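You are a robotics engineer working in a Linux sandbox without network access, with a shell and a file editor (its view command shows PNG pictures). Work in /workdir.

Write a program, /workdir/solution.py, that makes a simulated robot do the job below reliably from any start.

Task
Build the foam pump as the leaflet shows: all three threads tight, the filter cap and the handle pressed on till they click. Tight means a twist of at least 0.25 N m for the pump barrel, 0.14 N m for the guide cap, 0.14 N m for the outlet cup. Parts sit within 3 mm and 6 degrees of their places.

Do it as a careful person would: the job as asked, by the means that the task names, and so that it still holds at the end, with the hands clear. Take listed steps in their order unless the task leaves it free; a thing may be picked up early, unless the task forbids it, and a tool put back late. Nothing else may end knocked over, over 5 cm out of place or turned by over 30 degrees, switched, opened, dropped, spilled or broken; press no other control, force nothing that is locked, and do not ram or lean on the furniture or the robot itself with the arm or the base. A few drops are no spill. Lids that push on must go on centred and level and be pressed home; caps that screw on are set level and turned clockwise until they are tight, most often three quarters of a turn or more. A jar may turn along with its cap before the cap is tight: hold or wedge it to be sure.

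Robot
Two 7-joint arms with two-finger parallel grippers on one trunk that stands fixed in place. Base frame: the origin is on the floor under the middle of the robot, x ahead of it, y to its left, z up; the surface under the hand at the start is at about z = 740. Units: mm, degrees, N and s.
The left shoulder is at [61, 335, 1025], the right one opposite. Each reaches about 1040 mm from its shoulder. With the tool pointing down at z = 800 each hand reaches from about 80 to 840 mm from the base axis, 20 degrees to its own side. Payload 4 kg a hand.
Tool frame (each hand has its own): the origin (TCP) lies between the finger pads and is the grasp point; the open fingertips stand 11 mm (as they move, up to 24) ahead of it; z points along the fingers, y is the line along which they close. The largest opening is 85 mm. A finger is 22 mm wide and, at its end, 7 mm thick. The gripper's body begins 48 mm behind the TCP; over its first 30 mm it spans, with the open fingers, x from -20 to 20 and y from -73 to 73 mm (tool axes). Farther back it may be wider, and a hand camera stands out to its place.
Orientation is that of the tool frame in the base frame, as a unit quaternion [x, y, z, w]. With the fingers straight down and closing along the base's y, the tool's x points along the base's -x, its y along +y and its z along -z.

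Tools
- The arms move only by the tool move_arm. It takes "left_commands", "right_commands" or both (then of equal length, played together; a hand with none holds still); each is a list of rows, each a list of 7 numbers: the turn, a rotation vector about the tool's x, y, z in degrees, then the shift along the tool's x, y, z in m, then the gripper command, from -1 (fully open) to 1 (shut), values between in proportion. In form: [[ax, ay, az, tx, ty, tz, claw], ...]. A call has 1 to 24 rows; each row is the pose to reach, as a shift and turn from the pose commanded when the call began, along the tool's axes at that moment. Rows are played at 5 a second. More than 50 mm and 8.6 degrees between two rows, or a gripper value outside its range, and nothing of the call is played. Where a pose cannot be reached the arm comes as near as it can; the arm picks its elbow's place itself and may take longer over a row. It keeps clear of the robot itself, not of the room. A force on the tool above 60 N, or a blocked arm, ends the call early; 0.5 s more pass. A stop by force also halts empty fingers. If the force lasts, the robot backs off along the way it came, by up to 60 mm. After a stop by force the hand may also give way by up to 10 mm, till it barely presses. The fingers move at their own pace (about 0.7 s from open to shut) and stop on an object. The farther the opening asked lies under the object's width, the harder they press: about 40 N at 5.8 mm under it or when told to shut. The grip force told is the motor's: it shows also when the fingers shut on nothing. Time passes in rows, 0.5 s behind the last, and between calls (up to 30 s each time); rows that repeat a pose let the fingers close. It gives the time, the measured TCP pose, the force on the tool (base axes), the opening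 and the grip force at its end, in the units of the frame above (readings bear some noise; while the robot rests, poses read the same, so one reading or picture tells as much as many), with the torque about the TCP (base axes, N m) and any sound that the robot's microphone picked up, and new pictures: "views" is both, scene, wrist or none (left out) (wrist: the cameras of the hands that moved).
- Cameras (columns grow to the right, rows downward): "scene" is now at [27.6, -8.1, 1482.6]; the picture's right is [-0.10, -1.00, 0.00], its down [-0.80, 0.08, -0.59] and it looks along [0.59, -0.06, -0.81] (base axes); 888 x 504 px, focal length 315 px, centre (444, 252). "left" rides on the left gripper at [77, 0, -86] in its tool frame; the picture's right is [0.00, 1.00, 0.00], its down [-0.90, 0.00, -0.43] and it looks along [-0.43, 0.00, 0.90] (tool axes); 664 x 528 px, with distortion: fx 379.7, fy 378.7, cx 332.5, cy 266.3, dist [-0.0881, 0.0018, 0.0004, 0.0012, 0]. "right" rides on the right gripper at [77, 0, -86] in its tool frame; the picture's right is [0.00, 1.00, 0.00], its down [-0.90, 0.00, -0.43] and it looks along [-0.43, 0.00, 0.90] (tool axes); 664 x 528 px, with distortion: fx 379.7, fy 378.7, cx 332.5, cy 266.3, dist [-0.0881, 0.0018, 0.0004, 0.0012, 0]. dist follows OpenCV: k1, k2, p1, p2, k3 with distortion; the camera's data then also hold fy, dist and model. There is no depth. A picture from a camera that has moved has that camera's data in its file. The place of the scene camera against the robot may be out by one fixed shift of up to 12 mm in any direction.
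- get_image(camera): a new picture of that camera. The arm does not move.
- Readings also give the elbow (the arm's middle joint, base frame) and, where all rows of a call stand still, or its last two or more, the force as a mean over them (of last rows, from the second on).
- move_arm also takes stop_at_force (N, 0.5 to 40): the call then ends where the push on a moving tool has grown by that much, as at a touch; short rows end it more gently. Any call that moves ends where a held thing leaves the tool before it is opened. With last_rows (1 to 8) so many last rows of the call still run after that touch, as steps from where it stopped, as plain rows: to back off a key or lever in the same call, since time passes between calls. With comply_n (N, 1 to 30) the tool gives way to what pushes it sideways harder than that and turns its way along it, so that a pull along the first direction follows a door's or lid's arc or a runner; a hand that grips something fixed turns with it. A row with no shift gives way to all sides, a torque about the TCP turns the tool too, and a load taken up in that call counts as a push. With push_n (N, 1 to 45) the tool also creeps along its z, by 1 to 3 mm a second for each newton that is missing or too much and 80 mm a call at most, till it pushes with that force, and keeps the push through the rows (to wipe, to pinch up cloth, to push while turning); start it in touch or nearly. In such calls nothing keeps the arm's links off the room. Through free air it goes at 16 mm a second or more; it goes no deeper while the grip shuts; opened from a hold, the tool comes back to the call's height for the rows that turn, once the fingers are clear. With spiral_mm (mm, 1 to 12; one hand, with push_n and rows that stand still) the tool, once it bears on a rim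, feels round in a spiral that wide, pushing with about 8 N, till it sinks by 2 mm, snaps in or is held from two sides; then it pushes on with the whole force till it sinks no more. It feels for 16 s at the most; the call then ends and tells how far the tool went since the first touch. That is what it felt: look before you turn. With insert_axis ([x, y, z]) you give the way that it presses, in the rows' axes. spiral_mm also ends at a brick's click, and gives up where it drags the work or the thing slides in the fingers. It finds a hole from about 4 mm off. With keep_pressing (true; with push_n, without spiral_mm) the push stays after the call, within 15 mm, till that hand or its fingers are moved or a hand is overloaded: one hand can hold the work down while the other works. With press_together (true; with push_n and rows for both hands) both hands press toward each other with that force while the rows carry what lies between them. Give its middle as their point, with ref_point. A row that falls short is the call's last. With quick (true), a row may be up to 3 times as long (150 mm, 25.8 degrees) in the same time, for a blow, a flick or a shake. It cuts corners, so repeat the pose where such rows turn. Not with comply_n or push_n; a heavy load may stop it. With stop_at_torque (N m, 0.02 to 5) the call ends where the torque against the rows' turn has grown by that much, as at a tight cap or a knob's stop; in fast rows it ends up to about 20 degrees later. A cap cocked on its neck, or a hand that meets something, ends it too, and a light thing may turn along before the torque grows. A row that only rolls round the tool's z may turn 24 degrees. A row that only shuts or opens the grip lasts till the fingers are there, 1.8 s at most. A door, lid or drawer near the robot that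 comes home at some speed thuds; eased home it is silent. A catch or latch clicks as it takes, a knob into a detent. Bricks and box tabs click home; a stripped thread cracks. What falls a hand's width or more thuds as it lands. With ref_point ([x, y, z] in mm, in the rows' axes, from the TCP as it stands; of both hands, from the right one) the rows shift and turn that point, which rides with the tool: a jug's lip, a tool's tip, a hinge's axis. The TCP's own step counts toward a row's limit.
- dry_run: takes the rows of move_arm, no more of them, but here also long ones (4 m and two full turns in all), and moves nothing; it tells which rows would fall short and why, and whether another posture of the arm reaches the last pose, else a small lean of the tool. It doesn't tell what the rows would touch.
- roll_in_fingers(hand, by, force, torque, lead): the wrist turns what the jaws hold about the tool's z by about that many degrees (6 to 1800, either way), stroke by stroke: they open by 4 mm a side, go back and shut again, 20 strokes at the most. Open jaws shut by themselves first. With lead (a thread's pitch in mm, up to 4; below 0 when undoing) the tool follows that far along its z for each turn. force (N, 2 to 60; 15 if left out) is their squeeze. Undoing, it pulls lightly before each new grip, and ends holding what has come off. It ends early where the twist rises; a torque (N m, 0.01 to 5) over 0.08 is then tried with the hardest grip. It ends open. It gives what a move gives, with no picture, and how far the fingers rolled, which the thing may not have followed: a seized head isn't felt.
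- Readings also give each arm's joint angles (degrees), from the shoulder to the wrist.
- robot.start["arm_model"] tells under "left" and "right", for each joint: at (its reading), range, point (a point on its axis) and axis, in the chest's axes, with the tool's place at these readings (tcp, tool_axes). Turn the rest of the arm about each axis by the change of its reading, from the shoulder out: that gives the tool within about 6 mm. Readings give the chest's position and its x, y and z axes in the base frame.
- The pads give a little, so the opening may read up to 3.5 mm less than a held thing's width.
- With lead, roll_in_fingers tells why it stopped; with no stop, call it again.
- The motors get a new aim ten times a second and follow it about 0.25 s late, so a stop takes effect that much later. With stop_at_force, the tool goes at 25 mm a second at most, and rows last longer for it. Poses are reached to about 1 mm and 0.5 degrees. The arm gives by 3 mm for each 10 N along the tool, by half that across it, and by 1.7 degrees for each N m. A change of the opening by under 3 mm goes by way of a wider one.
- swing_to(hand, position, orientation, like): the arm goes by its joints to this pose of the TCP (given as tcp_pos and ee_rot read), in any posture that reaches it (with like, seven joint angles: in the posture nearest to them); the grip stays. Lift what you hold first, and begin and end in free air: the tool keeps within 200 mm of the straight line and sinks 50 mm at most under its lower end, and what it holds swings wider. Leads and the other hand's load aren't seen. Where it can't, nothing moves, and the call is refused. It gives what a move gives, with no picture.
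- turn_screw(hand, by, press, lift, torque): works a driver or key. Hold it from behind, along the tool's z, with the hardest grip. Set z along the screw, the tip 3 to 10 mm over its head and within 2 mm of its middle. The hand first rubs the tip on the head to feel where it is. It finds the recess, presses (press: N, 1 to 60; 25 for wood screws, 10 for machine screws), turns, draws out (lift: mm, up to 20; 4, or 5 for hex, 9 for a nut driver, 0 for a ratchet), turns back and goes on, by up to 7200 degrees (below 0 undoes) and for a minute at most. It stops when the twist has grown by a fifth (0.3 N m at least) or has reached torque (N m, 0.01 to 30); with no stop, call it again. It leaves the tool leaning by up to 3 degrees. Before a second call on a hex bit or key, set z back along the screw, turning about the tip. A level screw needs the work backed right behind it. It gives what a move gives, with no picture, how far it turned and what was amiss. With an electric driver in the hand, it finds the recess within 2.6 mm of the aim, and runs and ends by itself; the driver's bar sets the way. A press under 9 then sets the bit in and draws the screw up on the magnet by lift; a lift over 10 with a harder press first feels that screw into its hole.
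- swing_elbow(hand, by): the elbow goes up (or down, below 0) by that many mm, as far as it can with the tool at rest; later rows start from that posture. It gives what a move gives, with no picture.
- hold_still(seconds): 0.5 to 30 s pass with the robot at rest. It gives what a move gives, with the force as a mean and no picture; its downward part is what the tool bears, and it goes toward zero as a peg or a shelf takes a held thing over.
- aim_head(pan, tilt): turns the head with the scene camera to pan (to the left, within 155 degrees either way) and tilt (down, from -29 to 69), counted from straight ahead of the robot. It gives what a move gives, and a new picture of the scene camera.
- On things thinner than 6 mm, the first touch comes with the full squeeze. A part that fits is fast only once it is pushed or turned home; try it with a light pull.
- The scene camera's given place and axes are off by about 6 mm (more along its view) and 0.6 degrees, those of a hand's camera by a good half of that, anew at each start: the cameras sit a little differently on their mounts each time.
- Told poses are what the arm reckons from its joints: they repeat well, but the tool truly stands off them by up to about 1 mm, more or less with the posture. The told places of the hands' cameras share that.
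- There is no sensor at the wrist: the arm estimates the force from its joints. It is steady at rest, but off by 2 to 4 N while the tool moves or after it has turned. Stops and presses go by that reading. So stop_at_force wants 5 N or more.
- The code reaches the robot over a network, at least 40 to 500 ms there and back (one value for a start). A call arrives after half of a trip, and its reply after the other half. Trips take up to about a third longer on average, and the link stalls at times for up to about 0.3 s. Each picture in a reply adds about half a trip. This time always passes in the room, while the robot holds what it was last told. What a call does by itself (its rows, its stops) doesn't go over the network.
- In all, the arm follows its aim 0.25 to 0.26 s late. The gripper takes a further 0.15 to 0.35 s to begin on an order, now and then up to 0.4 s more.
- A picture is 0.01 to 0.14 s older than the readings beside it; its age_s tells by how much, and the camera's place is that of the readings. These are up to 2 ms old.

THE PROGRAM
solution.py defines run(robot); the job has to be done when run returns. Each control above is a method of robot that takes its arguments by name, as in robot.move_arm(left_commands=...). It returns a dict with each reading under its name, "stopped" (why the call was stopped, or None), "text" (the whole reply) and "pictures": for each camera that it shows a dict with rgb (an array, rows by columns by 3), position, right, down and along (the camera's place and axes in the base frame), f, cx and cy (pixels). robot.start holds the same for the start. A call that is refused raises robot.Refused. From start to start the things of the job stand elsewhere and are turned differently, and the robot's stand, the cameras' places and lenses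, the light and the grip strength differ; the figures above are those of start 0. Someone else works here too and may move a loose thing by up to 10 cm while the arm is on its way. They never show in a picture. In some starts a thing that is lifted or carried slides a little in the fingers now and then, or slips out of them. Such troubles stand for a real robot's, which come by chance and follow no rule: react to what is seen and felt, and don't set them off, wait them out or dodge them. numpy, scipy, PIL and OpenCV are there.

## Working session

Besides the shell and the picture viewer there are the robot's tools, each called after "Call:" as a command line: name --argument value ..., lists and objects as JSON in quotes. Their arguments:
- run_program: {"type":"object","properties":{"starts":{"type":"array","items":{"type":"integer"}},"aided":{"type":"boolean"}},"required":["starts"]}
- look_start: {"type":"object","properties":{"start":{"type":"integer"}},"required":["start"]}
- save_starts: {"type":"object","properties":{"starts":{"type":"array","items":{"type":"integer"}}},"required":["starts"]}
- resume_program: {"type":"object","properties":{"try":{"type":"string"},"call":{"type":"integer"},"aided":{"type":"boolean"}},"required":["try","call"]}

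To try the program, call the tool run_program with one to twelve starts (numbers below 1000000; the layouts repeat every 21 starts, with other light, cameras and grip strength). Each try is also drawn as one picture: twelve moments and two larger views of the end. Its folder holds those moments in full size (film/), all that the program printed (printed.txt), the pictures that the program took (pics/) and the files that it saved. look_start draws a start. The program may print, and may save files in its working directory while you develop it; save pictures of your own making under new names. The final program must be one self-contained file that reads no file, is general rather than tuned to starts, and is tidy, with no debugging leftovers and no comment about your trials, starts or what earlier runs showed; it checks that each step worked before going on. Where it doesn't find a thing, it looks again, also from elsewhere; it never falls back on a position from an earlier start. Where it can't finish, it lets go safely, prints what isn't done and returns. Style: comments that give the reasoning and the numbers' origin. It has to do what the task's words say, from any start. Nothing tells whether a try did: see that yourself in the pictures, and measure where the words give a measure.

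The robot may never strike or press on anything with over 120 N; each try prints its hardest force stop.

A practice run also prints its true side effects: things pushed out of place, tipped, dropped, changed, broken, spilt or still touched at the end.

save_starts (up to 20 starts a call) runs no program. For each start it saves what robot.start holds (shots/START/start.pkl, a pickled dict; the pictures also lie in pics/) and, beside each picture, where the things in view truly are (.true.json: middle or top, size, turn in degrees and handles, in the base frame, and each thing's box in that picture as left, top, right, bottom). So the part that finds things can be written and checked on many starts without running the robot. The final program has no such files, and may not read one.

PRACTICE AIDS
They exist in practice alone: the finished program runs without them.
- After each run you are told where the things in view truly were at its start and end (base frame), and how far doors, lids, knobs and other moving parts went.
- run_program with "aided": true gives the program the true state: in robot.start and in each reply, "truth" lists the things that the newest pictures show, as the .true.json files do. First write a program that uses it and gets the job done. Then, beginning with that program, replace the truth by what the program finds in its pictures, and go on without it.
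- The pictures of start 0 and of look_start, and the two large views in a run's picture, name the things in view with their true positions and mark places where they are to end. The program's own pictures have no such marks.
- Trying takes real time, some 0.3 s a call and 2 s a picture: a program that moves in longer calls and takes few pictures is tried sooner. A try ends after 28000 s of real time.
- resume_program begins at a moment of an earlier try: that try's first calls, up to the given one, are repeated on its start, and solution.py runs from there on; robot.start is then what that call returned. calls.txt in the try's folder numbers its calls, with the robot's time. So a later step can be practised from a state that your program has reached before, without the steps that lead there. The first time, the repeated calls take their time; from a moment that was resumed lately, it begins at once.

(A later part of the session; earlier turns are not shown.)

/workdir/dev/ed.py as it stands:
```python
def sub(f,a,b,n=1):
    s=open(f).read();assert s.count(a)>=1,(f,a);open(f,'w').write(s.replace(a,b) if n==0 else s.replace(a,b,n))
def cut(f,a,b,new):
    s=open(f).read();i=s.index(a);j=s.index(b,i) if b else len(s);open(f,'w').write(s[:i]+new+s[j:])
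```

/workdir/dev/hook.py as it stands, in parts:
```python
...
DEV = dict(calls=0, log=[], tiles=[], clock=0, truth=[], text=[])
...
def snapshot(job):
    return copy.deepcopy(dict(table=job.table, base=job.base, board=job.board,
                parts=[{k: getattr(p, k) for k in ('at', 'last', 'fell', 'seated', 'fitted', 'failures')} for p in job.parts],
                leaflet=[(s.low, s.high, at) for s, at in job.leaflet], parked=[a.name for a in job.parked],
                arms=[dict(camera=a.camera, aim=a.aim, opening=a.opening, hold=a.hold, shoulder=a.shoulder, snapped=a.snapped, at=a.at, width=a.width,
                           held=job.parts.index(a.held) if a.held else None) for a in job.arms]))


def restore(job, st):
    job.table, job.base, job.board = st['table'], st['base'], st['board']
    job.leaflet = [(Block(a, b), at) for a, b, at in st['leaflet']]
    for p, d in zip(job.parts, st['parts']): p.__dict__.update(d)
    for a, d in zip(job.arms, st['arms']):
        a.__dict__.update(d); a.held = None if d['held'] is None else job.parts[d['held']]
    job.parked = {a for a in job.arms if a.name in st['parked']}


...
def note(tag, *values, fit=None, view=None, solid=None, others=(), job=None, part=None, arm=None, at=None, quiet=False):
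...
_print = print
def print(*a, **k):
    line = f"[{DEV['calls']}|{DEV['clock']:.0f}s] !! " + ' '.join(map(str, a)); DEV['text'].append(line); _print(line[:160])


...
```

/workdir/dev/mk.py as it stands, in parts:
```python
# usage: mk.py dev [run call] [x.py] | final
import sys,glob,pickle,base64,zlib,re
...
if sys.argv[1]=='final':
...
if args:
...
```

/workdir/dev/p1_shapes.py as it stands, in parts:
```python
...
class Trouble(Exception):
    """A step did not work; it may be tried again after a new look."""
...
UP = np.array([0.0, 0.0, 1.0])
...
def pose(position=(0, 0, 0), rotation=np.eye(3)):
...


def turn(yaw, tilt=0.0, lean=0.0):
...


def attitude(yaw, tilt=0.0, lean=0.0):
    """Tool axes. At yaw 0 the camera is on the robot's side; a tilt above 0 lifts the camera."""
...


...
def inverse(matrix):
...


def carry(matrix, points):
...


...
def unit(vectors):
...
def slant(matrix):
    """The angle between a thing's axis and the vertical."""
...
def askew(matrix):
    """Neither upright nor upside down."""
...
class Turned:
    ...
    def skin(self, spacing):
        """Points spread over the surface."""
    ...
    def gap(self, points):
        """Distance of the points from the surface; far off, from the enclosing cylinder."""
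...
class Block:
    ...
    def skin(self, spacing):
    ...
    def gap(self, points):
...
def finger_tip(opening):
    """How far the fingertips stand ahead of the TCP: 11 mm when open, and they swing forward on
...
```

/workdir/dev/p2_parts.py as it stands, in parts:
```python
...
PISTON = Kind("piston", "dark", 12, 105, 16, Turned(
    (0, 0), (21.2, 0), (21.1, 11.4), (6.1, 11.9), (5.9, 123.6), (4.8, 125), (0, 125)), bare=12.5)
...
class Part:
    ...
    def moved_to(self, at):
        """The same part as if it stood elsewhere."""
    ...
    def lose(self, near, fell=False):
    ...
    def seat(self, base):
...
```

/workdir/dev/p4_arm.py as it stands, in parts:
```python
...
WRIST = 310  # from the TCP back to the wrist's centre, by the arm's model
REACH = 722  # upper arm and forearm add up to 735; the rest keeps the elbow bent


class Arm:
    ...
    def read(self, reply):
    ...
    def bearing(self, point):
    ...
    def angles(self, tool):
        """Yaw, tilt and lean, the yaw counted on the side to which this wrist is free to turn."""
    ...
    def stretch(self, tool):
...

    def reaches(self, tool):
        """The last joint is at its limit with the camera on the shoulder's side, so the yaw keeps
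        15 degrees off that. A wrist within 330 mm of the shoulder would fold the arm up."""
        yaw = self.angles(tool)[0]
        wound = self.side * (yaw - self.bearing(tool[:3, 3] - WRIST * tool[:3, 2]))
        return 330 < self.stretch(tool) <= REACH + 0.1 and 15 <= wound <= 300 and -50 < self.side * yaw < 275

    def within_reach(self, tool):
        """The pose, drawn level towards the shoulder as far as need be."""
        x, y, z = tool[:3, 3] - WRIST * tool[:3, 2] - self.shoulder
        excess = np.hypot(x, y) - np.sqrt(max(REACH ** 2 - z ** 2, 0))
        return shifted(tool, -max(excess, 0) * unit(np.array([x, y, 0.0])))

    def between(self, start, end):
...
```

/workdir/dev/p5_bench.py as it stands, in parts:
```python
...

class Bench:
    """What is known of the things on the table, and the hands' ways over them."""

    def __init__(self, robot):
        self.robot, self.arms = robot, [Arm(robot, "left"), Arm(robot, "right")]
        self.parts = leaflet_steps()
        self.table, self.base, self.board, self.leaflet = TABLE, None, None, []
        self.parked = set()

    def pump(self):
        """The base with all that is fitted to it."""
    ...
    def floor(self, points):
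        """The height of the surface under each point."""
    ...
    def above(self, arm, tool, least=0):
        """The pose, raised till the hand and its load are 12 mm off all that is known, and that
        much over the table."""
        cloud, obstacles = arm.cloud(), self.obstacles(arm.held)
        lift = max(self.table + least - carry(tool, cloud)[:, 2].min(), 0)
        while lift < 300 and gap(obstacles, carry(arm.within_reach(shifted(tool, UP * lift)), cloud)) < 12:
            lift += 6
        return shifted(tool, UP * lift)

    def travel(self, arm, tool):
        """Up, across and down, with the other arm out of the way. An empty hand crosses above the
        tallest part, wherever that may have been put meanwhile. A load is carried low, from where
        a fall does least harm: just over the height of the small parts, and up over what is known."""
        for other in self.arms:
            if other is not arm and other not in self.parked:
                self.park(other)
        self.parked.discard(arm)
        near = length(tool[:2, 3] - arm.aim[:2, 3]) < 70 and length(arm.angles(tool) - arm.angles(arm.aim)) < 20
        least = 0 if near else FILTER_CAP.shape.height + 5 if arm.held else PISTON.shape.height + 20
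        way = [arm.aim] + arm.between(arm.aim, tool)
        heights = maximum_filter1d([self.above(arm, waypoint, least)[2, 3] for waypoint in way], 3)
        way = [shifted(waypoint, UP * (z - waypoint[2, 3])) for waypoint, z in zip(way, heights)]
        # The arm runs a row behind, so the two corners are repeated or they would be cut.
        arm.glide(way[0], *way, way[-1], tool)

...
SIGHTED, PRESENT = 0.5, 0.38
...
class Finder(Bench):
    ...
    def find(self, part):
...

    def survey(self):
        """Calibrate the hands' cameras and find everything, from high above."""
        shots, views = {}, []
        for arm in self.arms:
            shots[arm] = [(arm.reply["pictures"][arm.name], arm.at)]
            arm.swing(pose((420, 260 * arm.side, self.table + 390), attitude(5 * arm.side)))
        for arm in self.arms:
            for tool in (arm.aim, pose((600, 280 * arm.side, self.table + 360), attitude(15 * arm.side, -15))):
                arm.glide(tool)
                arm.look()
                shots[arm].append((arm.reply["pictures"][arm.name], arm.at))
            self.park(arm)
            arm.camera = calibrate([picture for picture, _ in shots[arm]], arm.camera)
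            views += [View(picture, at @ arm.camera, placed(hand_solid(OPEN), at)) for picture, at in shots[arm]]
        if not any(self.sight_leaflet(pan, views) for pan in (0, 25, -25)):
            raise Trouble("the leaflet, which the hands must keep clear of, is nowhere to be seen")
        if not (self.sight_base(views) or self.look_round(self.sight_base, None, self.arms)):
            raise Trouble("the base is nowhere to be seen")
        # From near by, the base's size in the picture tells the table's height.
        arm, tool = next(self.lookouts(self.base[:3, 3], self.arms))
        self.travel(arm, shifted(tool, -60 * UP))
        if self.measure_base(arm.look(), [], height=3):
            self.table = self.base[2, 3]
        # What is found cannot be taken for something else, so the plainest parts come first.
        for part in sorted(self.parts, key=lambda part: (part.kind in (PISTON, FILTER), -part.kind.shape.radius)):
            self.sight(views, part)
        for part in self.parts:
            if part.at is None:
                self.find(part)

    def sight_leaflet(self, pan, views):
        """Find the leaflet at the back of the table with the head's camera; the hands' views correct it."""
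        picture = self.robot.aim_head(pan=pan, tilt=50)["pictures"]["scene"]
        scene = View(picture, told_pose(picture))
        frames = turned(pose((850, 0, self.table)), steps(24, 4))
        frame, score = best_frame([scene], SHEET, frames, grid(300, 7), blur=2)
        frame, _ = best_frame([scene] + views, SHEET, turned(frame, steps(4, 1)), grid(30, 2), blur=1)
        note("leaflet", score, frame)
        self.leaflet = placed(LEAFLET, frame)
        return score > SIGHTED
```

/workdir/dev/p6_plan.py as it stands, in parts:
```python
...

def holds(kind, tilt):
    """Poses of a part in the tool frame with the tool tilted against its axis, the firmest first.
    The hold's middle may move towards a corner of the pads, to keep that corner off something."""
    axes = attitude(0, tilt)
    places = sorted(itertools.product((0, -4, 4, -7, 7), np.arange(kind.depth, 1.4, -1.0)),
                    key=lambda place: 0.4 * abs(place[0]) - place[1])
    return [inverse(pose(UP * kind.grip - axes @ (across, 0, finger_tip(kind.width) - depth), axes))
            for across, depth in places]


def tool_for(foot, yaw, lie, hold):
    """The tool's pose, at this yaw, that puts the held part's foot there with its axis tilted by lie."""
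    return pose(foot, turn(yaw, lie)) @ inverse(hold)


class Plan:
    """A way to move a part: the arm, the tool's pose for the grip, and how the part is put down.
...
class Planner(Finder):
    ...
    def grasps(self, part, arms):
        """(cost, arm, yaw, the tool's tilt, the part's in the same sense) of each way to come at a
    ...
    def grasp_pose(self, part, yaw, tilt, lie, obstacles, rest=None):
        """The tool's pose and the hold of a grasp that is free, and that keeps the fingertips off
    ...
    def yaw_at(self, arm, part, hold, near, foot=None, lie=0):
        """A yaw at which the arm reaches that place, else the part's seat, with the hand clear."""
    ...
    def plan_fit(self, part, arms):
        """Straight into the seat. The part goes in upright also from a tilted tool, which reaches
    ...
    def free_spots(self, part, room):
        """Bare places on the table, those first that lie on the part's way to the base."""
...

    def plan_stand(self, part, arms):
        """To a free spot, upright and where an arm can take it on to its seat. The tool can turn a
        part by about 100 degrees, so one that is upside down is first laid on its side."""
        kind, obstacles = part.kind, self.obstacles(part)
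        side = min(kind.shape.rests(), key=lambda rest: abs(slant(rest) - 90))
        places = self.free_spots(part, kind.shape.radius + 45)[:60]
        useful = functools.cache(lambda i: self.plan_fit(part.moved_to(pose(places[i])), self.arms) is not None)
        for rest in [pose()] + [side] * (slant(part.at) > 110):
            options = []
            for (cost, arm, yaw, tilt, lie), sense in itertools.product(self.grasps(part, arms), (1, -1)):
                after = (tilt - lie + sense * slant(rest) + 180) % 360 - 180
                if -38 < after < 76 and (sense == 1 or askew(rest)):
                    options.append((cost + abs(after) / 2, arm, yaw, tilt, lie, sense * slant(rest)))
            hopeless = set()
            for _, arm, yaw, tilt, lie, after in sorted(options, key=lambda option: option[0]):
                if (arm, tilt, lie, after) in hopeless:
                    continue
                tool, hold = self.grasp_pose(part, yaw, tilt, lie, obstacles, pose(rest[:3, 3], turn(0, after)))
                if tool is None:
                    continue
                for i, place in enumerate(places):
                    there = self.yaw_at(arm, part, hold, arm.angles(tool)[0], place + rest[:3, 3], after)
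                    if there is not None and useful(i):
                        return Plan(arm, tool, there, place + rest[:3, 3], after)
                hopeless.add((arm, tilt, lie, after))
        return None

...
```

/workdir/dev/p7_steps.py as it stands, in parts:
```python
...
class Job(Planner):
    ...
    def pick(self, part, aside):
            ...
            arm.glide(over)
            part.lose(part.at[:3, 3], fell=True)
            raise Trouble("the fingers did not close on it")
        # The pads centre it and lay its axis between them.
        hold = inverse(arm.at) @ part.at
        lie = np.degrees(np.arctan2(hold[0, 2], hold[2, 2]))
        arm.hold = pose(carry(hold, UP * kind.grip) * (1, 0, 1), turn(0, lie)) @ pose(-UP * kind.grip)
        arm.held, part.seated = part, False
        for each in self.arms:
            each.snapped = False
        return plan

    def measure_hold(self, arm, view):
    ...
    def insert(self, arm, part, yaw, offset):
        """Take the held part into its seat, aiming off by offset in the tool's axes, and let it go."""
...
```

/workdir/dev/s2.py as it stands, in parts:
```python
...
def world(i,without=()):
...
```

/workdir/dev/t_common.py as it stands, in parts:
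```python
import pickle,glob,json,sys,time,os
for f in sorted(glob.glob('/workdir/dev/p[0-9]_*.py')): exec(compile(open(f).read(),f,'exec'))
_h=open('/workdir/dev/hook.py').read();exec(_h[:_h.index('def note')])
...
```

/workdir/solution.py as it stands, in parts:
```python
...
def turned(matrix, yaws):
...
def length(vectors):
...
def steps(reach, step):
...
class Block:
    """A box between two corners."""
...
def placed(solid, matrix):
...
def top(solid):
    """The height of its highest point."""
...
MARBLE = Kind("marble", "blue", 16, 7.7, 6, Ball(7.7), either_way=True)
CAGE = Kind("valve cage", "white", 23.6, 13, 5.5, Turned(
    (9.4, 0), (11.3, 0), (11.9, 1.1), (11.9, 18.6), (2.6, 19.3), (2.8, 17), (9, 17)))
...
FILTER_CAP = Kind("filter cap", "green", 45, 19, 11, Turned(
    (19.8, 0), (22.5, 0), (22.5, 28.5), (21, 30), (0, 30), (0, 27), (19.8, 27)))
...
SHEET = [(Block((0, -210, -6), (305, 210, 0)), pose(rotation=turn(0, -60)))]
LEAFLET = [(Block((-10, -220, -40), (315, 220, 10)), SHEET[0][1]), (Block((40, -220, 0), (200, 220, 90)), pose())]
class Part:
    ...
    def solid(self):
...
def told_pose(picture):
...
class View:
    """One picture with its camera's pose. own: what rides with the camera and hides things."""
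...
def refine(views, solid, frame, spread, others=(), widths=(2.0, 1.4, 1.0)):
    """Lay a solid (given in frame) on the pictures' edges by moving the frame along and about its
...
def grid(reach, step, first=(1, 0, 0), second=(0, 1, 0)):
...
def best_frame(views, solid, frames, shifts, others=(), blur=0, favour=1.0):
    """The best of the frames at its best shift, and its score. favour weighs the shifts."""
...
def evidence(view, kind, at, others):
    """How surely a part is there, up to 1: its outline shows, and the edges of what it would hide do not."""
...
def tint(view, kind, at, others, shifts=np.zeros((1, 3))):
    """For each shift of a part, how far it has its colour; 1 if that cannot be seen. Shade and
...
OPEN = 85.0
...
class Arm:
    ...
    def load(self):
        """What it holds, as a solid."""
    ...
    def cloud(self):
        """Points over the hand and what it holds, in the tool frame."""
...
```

```bash
cd /workdir/dev; cat > /tmp/e.py <<'E'
import sys;sys.path.insert(0,'/workdir/dev')
from ed import *
sub('p4_arm.py','''REACH = 722  # upper arm and forearm add up to 735; the rest keeps the elbow bent
''','''UPPER_ARM, FOREARM = 420, 315
REACH = UPPER_ARM + FOREARM - 13  # keeps the elbow bent
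''')
cut('p4_arm.py','    def reaches(self, tool):','    def within_reach','''    def reaches(self, tool):
        """The last joint is at its limit with the camera on the shoulder's side, so the yaw keeps
        15 degrees off that. A wrist within 330 mm of the shoulder would fold the arm up, and the
        wrist bends by 117 degrees at most."""
        wrist, span, yaw = tool[:3, 3] - WRIST * tool[:3, 2], self.stretch(tool), self.angles(tool)[0]
        if not 330 < span <= REACH + 0.1:
            return False
        bend = (np.arccos(unit(wrist - self.shoulder) @ tool[:3, 2])
                - np.arccos((span ** 2 + FOREARM ** 2 - UPPER_ARM ** 2) / (2 * span * FOREARM)))
        wound = self.side * (yaw - self.bearing(wrist))
        return np.degrees(bend) < 113 and 15 <= wound <= 300 and -50 < self.side * yaw < 275

''')
cut('p6_plan.py','    def plan_stand(self','','''    def plan_rest(self, part, arms, rest, useful, count):
        """To one of the first so many free spots, in this pose of rest, so that it is then useful."""
        kind, obstacles, options = part.kind, self.obstacles(part), []
        places = self.free_spots(part, kind.shape.radius + 45)[:count]
        for (cost, arm, yaw, tilt, lie), sense in itertools.product(self.grasps(part, arms), (1, -1)):
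            after = (tilt - lie + sense * slant(rest) + 180) % 360 - 180
            if abs(after) < 76 and (sense == 1 or askew(rest)):
                options.append((cost + abs(after) / 2, arm, yaw, tilt, lie, sense * slant(rest)))

        @functools.cache
        def serves(i, yaw, lie):
            at = pose(places[i] + rest[:3, 3], turn(yaw, lie))
            return gap(obstacles, carry(at, kind.shape.skin(8))) > 15 and useful(part.moved_to(at))

        hopeless = set()
        for _, arm, yaw, tilt, lie, after in sorted(options, key=lambda option: option[0]):
            if (arm, tilt, lie, after) in hopeless:
                continue
            tool, hold = self.grasp_pose(part, yaw, tilt, lie, obstacles, pose(rest[:3, 3], turn(0, after)))
            if tool is None:
                continue
            for (i, place), by in itertools.product(enumerate(places), (0, 90, -90) if after else [0]):
                there = self.yaw_at(arm, part, hold, arm.angles(tool)[0] + by, place + rest[:3, 3], after)
                if there is not None and serves(i, there if after else 0, after):
                    return Plan(arm, tool, there, place + rest[:3, 3], after)
            hopeless.add((arm, tilt, lie, after))
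        return None

    def plan_stand(self, part, arms, count=60):
        """Upright, where an arm can take it on to its seat."""
        return self.plan_rest(part, arms, pose(), lambda moved: self.plan_fit(moved, self.arms), count)

    def plan(self, part, arms, aside):
        """The shortest way towards its seat. The tool can turn a part by about 100 degrees, so one
        that is upside down, or lies badly, is first laid on its side where it can be stood up."""
        side = min(part.kind.shape.rests(), key=lambda rest: abs(slant(rest) - 90))
        plan = not aside and self.plan_fit(part, arms) or self.plan_stand(part, arms)
        if plan is None and askew(side):
            plan = self.plan_rest(part, arms, side, lambda moved: self.plan_stand(moved, self.arms, 8), 8)
        if plan is None:
            part.lose(part.at[:3, 3], fell=True)
            raise Trouble("no hand can get at it where it seems to be")
        return plan
''')
E
python3 /tmp/e.py; cat > t7.py <<'E'
# random fallen poses on the 21 layouts: is there a plan?
exec(open('s2.py').read().split("if __name__")[0])
import collections
from multiprocessing import Pool
def one(i):
    rng=np.random.default_rng(i);b,V,T=world(i);b.__class__=Job;out=[]
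    for p in b.parts:
        if p.at is not None:
            home=p.at
            for k in range(2):
                rests=p.kind.shape.rests();rests=[r for r in rests if slant(r)<91 or not p.kind.either_way];rest=rests[rng.integers(len(rests))]
                if p.kind is PISTON: rest=rests[1]
                for _ in range(100):
                    t=rng.uniform();xy=home[:2,3]*t+(1-t)*b.base[:2,3]+rng.normal(0,40,2)
                    at=pose((*xy,740),turn(rng.uniform(0,360)))@rest;o=b.obstacles(p)
                    if gap(o,carry(at,p.kind.shape.skin(4)))>2 and b.floor(at[None,:3,3])[0]==740: break
                p.at=at;t0=time.time()
                try: pl=b.plan(p,b.arms,False);r='fit' if pl.foot is None else 'lay' if pl.lie else 'stand'
                except Trouble: r='NONE'
                out.append((p.kind.name,round(slant(at)),r,time.time()-t0,i,round(gap(o,carry(at,p.kind.shape.skin(4)))),np.round(at[:2,3]).tolist()))
        p.at=p.seat(b.base);p.fitted=p.seated=True
    return out
with Pool(2) as P: Rs=sum(P.map(one,range(21)),[])
G=collections.defaultdict(list)
for r in Rs: G[r[:2]].append(r)
for k,rs in sorted(G.items()): print(k,dict(collections.Counter(r[2] for r in rs)),f'{max(r[3] for r in rs):.0f}s',[(r[4],r[5]) for r in rs if r[2]=='NONE'])
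E
timeout 570 python3 t7.py
```

```text
('air filter', 0) {'fit': 19} 0s []
('air filter', 90) {'stand': 14, 'lay': 8, 'NONE': 1} 2s [(17, 10)]
('barrel seal', 0) {'fit': 38, 'NONE': 4} 1s [(1, 12), (4, 6), (11, 5), (14, 9)]
('filter cap', 0) {'fit': 16} 1s []
('filter cap', 90) {'lay': 3, 'NONE': 6, 'stand': 4} 1s [(4, 3), (5, 11), (8, 14), (9, 4), (13, 8), (14, 26)]
('filter cap', 180) {'NONE': 1, 'lay': 12} 3s [(2, 9)]
('guide cap', 0) {'fit': 15} 1s []
('guide cap', 92) {'stand': 5, 'lay': 4} 1s []
('guide cap', 162) {'lay': 10} 1s []
('guide cap', 180) {'lay': 6, 'NONE': 2} 5s [(20, 5), (20, 4)]
('marble', 0) {'fit': 77, 'NONE': 1} 4s [(2, 28)]
('outlet cup', 0) {'fit': 14} 0s []
('outlet cup', 89) {'NONE': 1, 'stand': 9, 'lay': 3} 1s [(0, 35)]
('outlet cup', 97) {'stand': 3, 'lay': 4} 1s []
('outlet cup', 180) {'lay': 8} 1s []
('piston', 91) {'lay': 17, 'NONE': 5, 'stand': 20} 2s [(0, 6), (5, 6), (11, 75), (14, 6), (19, 45)]
('pump barrel', 0) {'fit': 9} 0s []
('pump barrel', 90) {'lay': 6, 'stand': 5, 'NONE': 1} 0s [(12, 15)]
('pump barrel', 92) {'stand': 5, 'lay': 2} 0s []
('pump barrel', 180) {'lay': 13, 'NONE': 1} 7s [(5, 4)]
('pump handle', 0) {'fit': 13} 0s []
('pump handle', 49) {'stand': 11, 'NONE': 1} 2s [(4, 3)]
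('pump handle', 90) {'stand': 6, 'lay': 2} 1s []
('pump handle', 176) {'lay': 8, 'NONE': 1} 4s [(11, 12)]
('rubber buffer', 0) {'fit': 21} 3s []
('rubber buffer', 88) {'lay': 10, 'stand': 10, 'NONE': 1} 2s [(14, 69)]
('valve cage', 0) {'fit': 28} 1s []
('valve cage', 90) {'stand': 16, 'NONE': 3, 'lay': 5} 1s [(2, 18), (7, 2), (16, 5)]
('valve cage', 176) {'NONE': 32} 1s [(0, 55), (1, 117), (1, 25), (3, 66), (3, 60), (4, 30), (4, 6), (4, 50), (4, 78), (5, 100), (6, 79), (6, 7), (7, 58), (8, 105), (8, 13), (9, 47), (9, 117), (11, 49), (12, 52), (12, 29), (13, 20), (13, 26), (14, 3), (14, 32), (15, 40), (16, 39), (16, 17), (17, 27), (17, 57), (18, 2), (18, 82), (20, 10)]
```

```bash
cd /workdir/dev; cat > /tmp/e.py <<'E'
import sys;sys.path.insert(0,'/workdir/dev')
from ed import *
cut('p6_plan.py','def holds(kind, tilt):','def tool_for','''def holds(kind, tilt):
    """Poses of a part in the tool frame with the tool tilted against its axis, the firmest first.
    The hold's middle may move towards a corner of the pads, to keep that corner off something,
    and at worst to the middle of the part."""
    axes = attitude(0, tilt)
    places = sorted(itertools.product((0, -4, 4, -7, 7), np.arange(kind.depth, 1.4, -1.0)),
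                    key=lambda place: 0.4 * abs(place[0]) - place[1])
    return [inverse(pose(UP * height - axes @ (across, 0, finger_tip(kind.width) - depth), axes))
            for height in (kind.grip, kind.shape.height / 2) for across, depth in places]


''')
E
python3 /tmp/e.py; sed -i "s/\[(r\[4\],r\[5\]) for r in rs if r\[2\]=='NONE'\]/[(r[4],r[5],r[6]) for r in rs if r[2]=='NONE'][:7]/; s/^for k,rs in sorted(G.items()): print/for k,rs in sorted(G.items()):\n  if any(r[2]=='NONE' for r in rs): print/" t7.py; timeout 570 python3 t7.py
```

```text
('air filter', 90) {'stand': 14, 'lay': 8, 'NONE': 1} 2s [(17, 10, [649.0, -89.0])]
('barrel seal', 0) {'fit': 38, 'NONE': 4} 2s [(1, 12, [633.0, 259.0]), (4, 6, [611.0, 140.0]), (11, 5, [598.0, 181.0]), (14, 9, [583.0, 245.0])]
('filter cap', 90) {'lay': 3, 'NONE': 6, 'stand': 4} 3s [(4, 3, [606.0, -184.0]), (5, 11, [668.0, -118.0]), (8, 14, [500.0, -90.0]), (9, 4, [518.0, -149.0]), (13, 8, [741.0, -65.0]), (14, 26, [697.0, -247.0])]
('filter cap', 180) {'NONE': 1, 'lay': 12} 4s [(2, 9, [691.0, -208.0])]
('guide cap', 180) {'lay': 6, 'NONE': 2} 5s [(20, 5, [743.0, -36.0]), (20, 4, [742.0, 14.0])]
('marble', 0) {'fit': 77, 'NONE': 1} 5s [(2, 28, [768.0, 128.0])]
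('outlet cup', 89) {'NONE': 1, 'stand': 9, 'lay': 3} 1s [(0, 35, [713.0, 15.0])]
('piston', 91) {'lay': 17, 'NONE': 5, 'stand': 20} 2s [(0, 6, [649.0, 225.0]), (5, 6, [498.0, 167.0]), (11, 75, [746.0, -67.0]), (14, 6, [610.0, 187.0]), (19, 45, [775.0, -40.0])]
('pump barrel', 90) {'lay': 6, 'stand': 5, 'NONE': 1} 0s [(12, 15, [768.0, 119.0])]
('pump barrel', 180) {'lay': 13, 'NONE': 1} 9s [(5, 4, [521.0, 159.0])]
('pump handle', 49) {'stand': 11, 'NONE': 1} 2s [(4, 3, [540.0, -63.0])]
('pump handle', 176) {'lay': 8, 'NONE': 1} 7s [(11, 12, [695.0, -158.0])]
('rubber buffer', 88) {'lay': 10, 'stand': 10, 'NONE': 1} 3s [(14, 69, [788.0, -138.0])]
('valve cage', 90) {'stand': 16, 'NONE': 3, 'lay': 5} 2s [(2, 18, [687.0, -86.0]), (7, 2, [645.0, 78.0]), (16, 5, [708.0, 179.0])]
('valve cage', 176) {'lay': 29, 'NONE': 3} 11s [(6, 7, [700.0, 114.0]), (9, 47, [705.0, 279.0]), (9, 117, [788.0, 181.0])]
```

```bash
cd /workdir/dev; sed "s/^import collections/import collections\nROOM=8/" t7.py > /tmp/t7.py; timeout 570 python3 /tmp/t7.py
```

```text
('air filter', 90) {'stand': 14, 'lay': 8, 'NONE': 1} 3s [(17, 10, [649.0, -89.0])]
('barrel seal', 0) {'fit': 39, 'NONE': 3} 2s [(1, 12, [633.0, 259.0]), (4, 6, [611.0, 140.0]), (11, 5, [598.0, 181.0])]
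('filter cap', 90) {'lay': 3, 'NONE': 5, 'stand': 5} 2s [(4, 3, [606.0, -184.0]), (5, 11, [668.0, -118.0]), (8, 14, [500.0, -90.0]), (9, 4, [518.0, -149.0]), (13, 8, [741.0, -65.0])]
('filter cap', 180) {'NONE': 1, 'lay': 12} 3s [(2, 9, [691.0, -208.0])]
('guide cap', 180) {'lay': 6, 'NONE': 2} 4s [(20, 5, [743.0, -36.0]), (20, 4, [742.0, 14.0])]
('marble', 0) {'fit': 77, 'NONE': 1} 12s [(2, 28, [768.0, 128.0])]
('outlet cup', 89) {'NONE': 1, 'stand': 9, 'lay': 3} 2s [(0, 35, [713.0, 15.0])]
('outlet cup', 97) {'stand': 3, 'NONE': 1, 'lay': 3} 1s [(7, 9, [537.0, -432.0])]
('piston', 91) {'lay': 17, 'NONE': 5, 'stand': 20} 2s [(0, 6, [649.0, 225.0]), (5, 6, [498.0, 167.0]), (11, 75, [746.0, -67.0]), (14, 6, [610.0, 187.0]), (19, 45, [775.0, -40.0])]
('pump barrel', 90) {'lay': 6, 'stand': 5, 'NONE': 1} 0s [(12, 15, [768.0, 119.0])]
('pump barrel', 180) {'lay': 13, 'NONE': 1} 9s [(5, 4, [521.0, 159.0])]
('pump handle', 49) {'stand': 11, 'NONE': 1} 2s [(4, 3, [540.0, -63.0])]
('pump handle', 176) {'lay': 8, 'NONE': 1} 6s [(11, 12, [695.0, -158.0])]
('rubber buffer', 88) {'lay': 10, 'stand': 10, 'NONE': 1} 3s [(14, 69, [788.0, -138.0])]
('valve cage', 90) {'stand': 16, 'lay': 6, 'NONE': 2} 2s [(7, 2, [645.0, 78.0]), (16, 5, [708.0, 179.0])]
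('valve cage', 176) {'lay': 29, 'NONE': 3} 6s [(6, 7, [700.0, 114.0]), (9, 47, [705.0, 279.0]), (9, 117, [788.0, 181.0])]
```

```bash
cd /workdir/dev; cat > /tmp/e.py <<'E'
import sys;sys.path.insert(0,'/workdir/dev')
from ed import *
sub('p5_bench.py','''class Bench:
    """What is known of the things on the table, and the hands' ways over them."""
''','''LOW, HIGH = FILTER_CAP.shape.height + 5, PISTON.shape.height + 20  # over the small parts; over all


class Bench:
    """What is known of the things on the table, and the hands' ways over them.
    doubts: the ground on which a tall part may stand that could not be seen at its place."""
''')
sub('p5_bench.py','''        self.parked = set()

''','''        self.parked, self.head, self.doubts = set(), None, []

''')
sub('p5_bench.py','''        cloud, obstacles = arm.cloud(), self.obstacles(arm.held)
''','''        cloud, obstacles = arm.cloud(), self.obstacles(arm.held) + (self.doubts if least else [])
''')
sub('p5_bench.py','''least = 0 if near else FILTER_CAP.shape.height + 5 if arm.held else PISTON.shape.height + 20''','''least = 0 if near else LOW if arm.held else HIGH''')
sub('p5_bench.py','''    def survey(self):''','''    def check_tall(self, view, but):
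        """Someone may have moved a tall part by 100 mm, into the way of a load. Unless this view or
        the head's shows it at its place, loads are lifted over all that ground."""
        views, self.doubts = [view, View(self.robot.get_image(camera="scene")["pictures"]["scene"], self.head)], []
        for part in self.parts:
            if part.at is None or part.seated or part is but or top(part.solid()) < self.table + LOW:
                continue
            kind, others = part.kind, self.obstacles(part)
            poses = [best_frame([view], kind.solid, [part.at], grid(10, 1), others)[0] for view in views]
            scores = [evidence(view, kind, at, others) * tint(view, kind, at, others)[0] for view, at in zip(views, poses)]
            note("tall", kind.name, scores, [length((at - part.at)[:3, 3]) for at in poses], part=part)
            if max(scores) < SIGHTED:
                skin = carry(part.at, kind.shape.skin(8))
                self.doubts.append((Block(skin.min(axis=0) - (100, 100, 0), skin.max(axis=0) + (100, 100, 0)), pose()))

    def survey(self):''')
sub('p5_bench.py','''        if not any(self.sight_leaflet(pan, views) for pan in (0, 25, -25)):
            raise Trouble("the leaflet, which the hands must keep clear of, is nowhere to be seen")
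''','''        scene = self.sight_leaflet(views)
''')
sub('p5_bench.py','''            if part.at is None:
                self.find(part)

''','''            if part.at is None:
                self.find(part)
        # The head's camera is up to 25 mm off its told place; all that is now known puts it right.
        things = [thing for thing in self.obstacles() if thing[0] not in dict(LEAFLET)]
        frame, _ = best_frame([scene], things, [pose()], grid(36, 1.5), blur=1)
        frame, fit = refine([scene], things, frame, [10, 10, 10, 0.6, 0.6, 0.6])
        note("head", frame, fit=fit, view=scene, solid=placed(things, frame))
        self.head = inverse(frame) @ scene.pose

''')
cut('p5_bench.py','    def sight_leaflet(self','','''    def sight_leaflet(self, views):
        """Find the leaflet at the back of the table with the head's camera, whose view is returned.
        The hands' views correct the place."""
        for pan in (0, 25, -25):
            picture = self.robot.aim_head(pan=pan, tilt=50)["pictures"]["scene"]
            scene = View(picture, told_pose(picture))
            frame, score = best_frame([scene], SHEET, turned(pose((850, 0, self.table)), steps(24, 4)), grid(300, 7), blur=2)
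            note("leaflet", score, frame)
            if score > SIGHTED:
                frame, _ = best_frame([scene] + views, SHEET, turned(frame, steps(4, 1)), grid(30, 2), blur=1)
                self.leaflet = placed(LEAFLET, frame)
                return scene
        raise Trouble("the leaflet, which the hands must keep clear of, is nowhere to be seen")
''')
sub('p7_steps.py','''        for each in self.arms:
            each.snapped = False
''','''        for each in self.arms:
            each.snapped = False
        self.check_tall(view, part)
''')
sub('hook.py',"board=job.board,","board=job.board, head=job.head,")
sub('hook.py',"    job.leaflet = [","    job.head, job.doubts = st.get('head'), []\n    job.leaflet = [")
E
python3 /tmp/e.py; grep -h "\] leaflet" ../runs/022*/notes.txt | cut -c1-80; grep -h "\] leaflet" ../runs/022*/notes.txt | wc -l
cat > x2.py <<'E'

# practice only: let go of a carried part at a random moment, to exercise the recovery
import random
DEV['drops'] = {}
_travel = Bench.travel
def travel(self, arm, tool):
    part = arm.held
    if part is not None and id(part) not in DEV['drops'] and length(tool[:2, 3] - arm.aim[:2, 3]) > 70:
        rng = DEV.setdefault('rng', random.Random(int(abs(self.base[0, 3] * 1e4))))
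        DEV['drops'][id(part)] = True
        if rng.random() < (0.2 if part.kind in (MARBLE, CAGE) else 0.33):
            play = arm.play
            def dropping(poses, **options):
                arm.play = play
                n = max(2, int(len(poses) * rng.uniform(0.1, 0.95)))
                if n > 10: play(poses[:n - 10])
                part_poses = poses[max(n - 10, 0):n + 3]
                rows = [[*Rotation.from_matrix(m[:3, :3]).as_rotvec(degrees=True), *m[:3, 3] / 1000, 0] for m in (inverse(arm.aim) @ t for t in part_poses)]
                for i, r in enumerate(rows):
                    r[6] = float(np.clip(1 - 2 * (part.kind.width + 14 if i >= len(rows) - 5 else arm.opening) / OPEN, -1, 1))
                reply = dict(arm.robot.move_arm(**{arm.name + '_commands': np.array(rows).tolist()}))
                reply['stopped'] = 'the held thing left the tool'
                DEV['text'].append(f"[{DEV['calls']}] DROP {part.kind.name} at {reply[arm.name + '_tcp_pos']}")
                arm.read(reply)
            arm.play = dropping
    return _travel(self, arm, tool)
Bench.travel = travel
def print(*a, **k):
    line = f"[{DEV['calls']}|{DEV['clock']:.0f}s] !! " + ' '.join(map(str, a)); DEV['text'].append(line)
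    if 'fitted' in line or 'built' in line: _print(line[:160])
E
python3 mk.py dev x2.py; python3 -c "import ast;ast.parse(open('/workdir/solution.py').read())"
```

```text
[13|24s] leaflet 0.80 [802. 102. 740.]y-0
[13|23s] leaflet 0.75 [855.  34. 740.]y-2
[13|36s] leaflet 0.83 [900. -31. 740.]y-1
[13|38s] leaflet 0.82 [842.  73. 740.]y-5
[13|23s] leaflet 0.73 [840.   7. 740.]y4
[13|28s] leaflet 0.76 [828.  -7. 740.]y3
[13|24s] leaflet 0.78 [835.  -9. 740.]y-3
[13|22s] leaflet 0.71 [829. -38. 740.]y8
[13|23s] leaflet 0.75 [898. -51. 740.]y4
[13|38s] leaflet 0.78 [880.  42. 740.]y6
[13|26s] leaflet 0.83 [745.  37. 740.]y-5
[13|21s] leaflet 0.75 [802. 101. 740.]y-1
12
```

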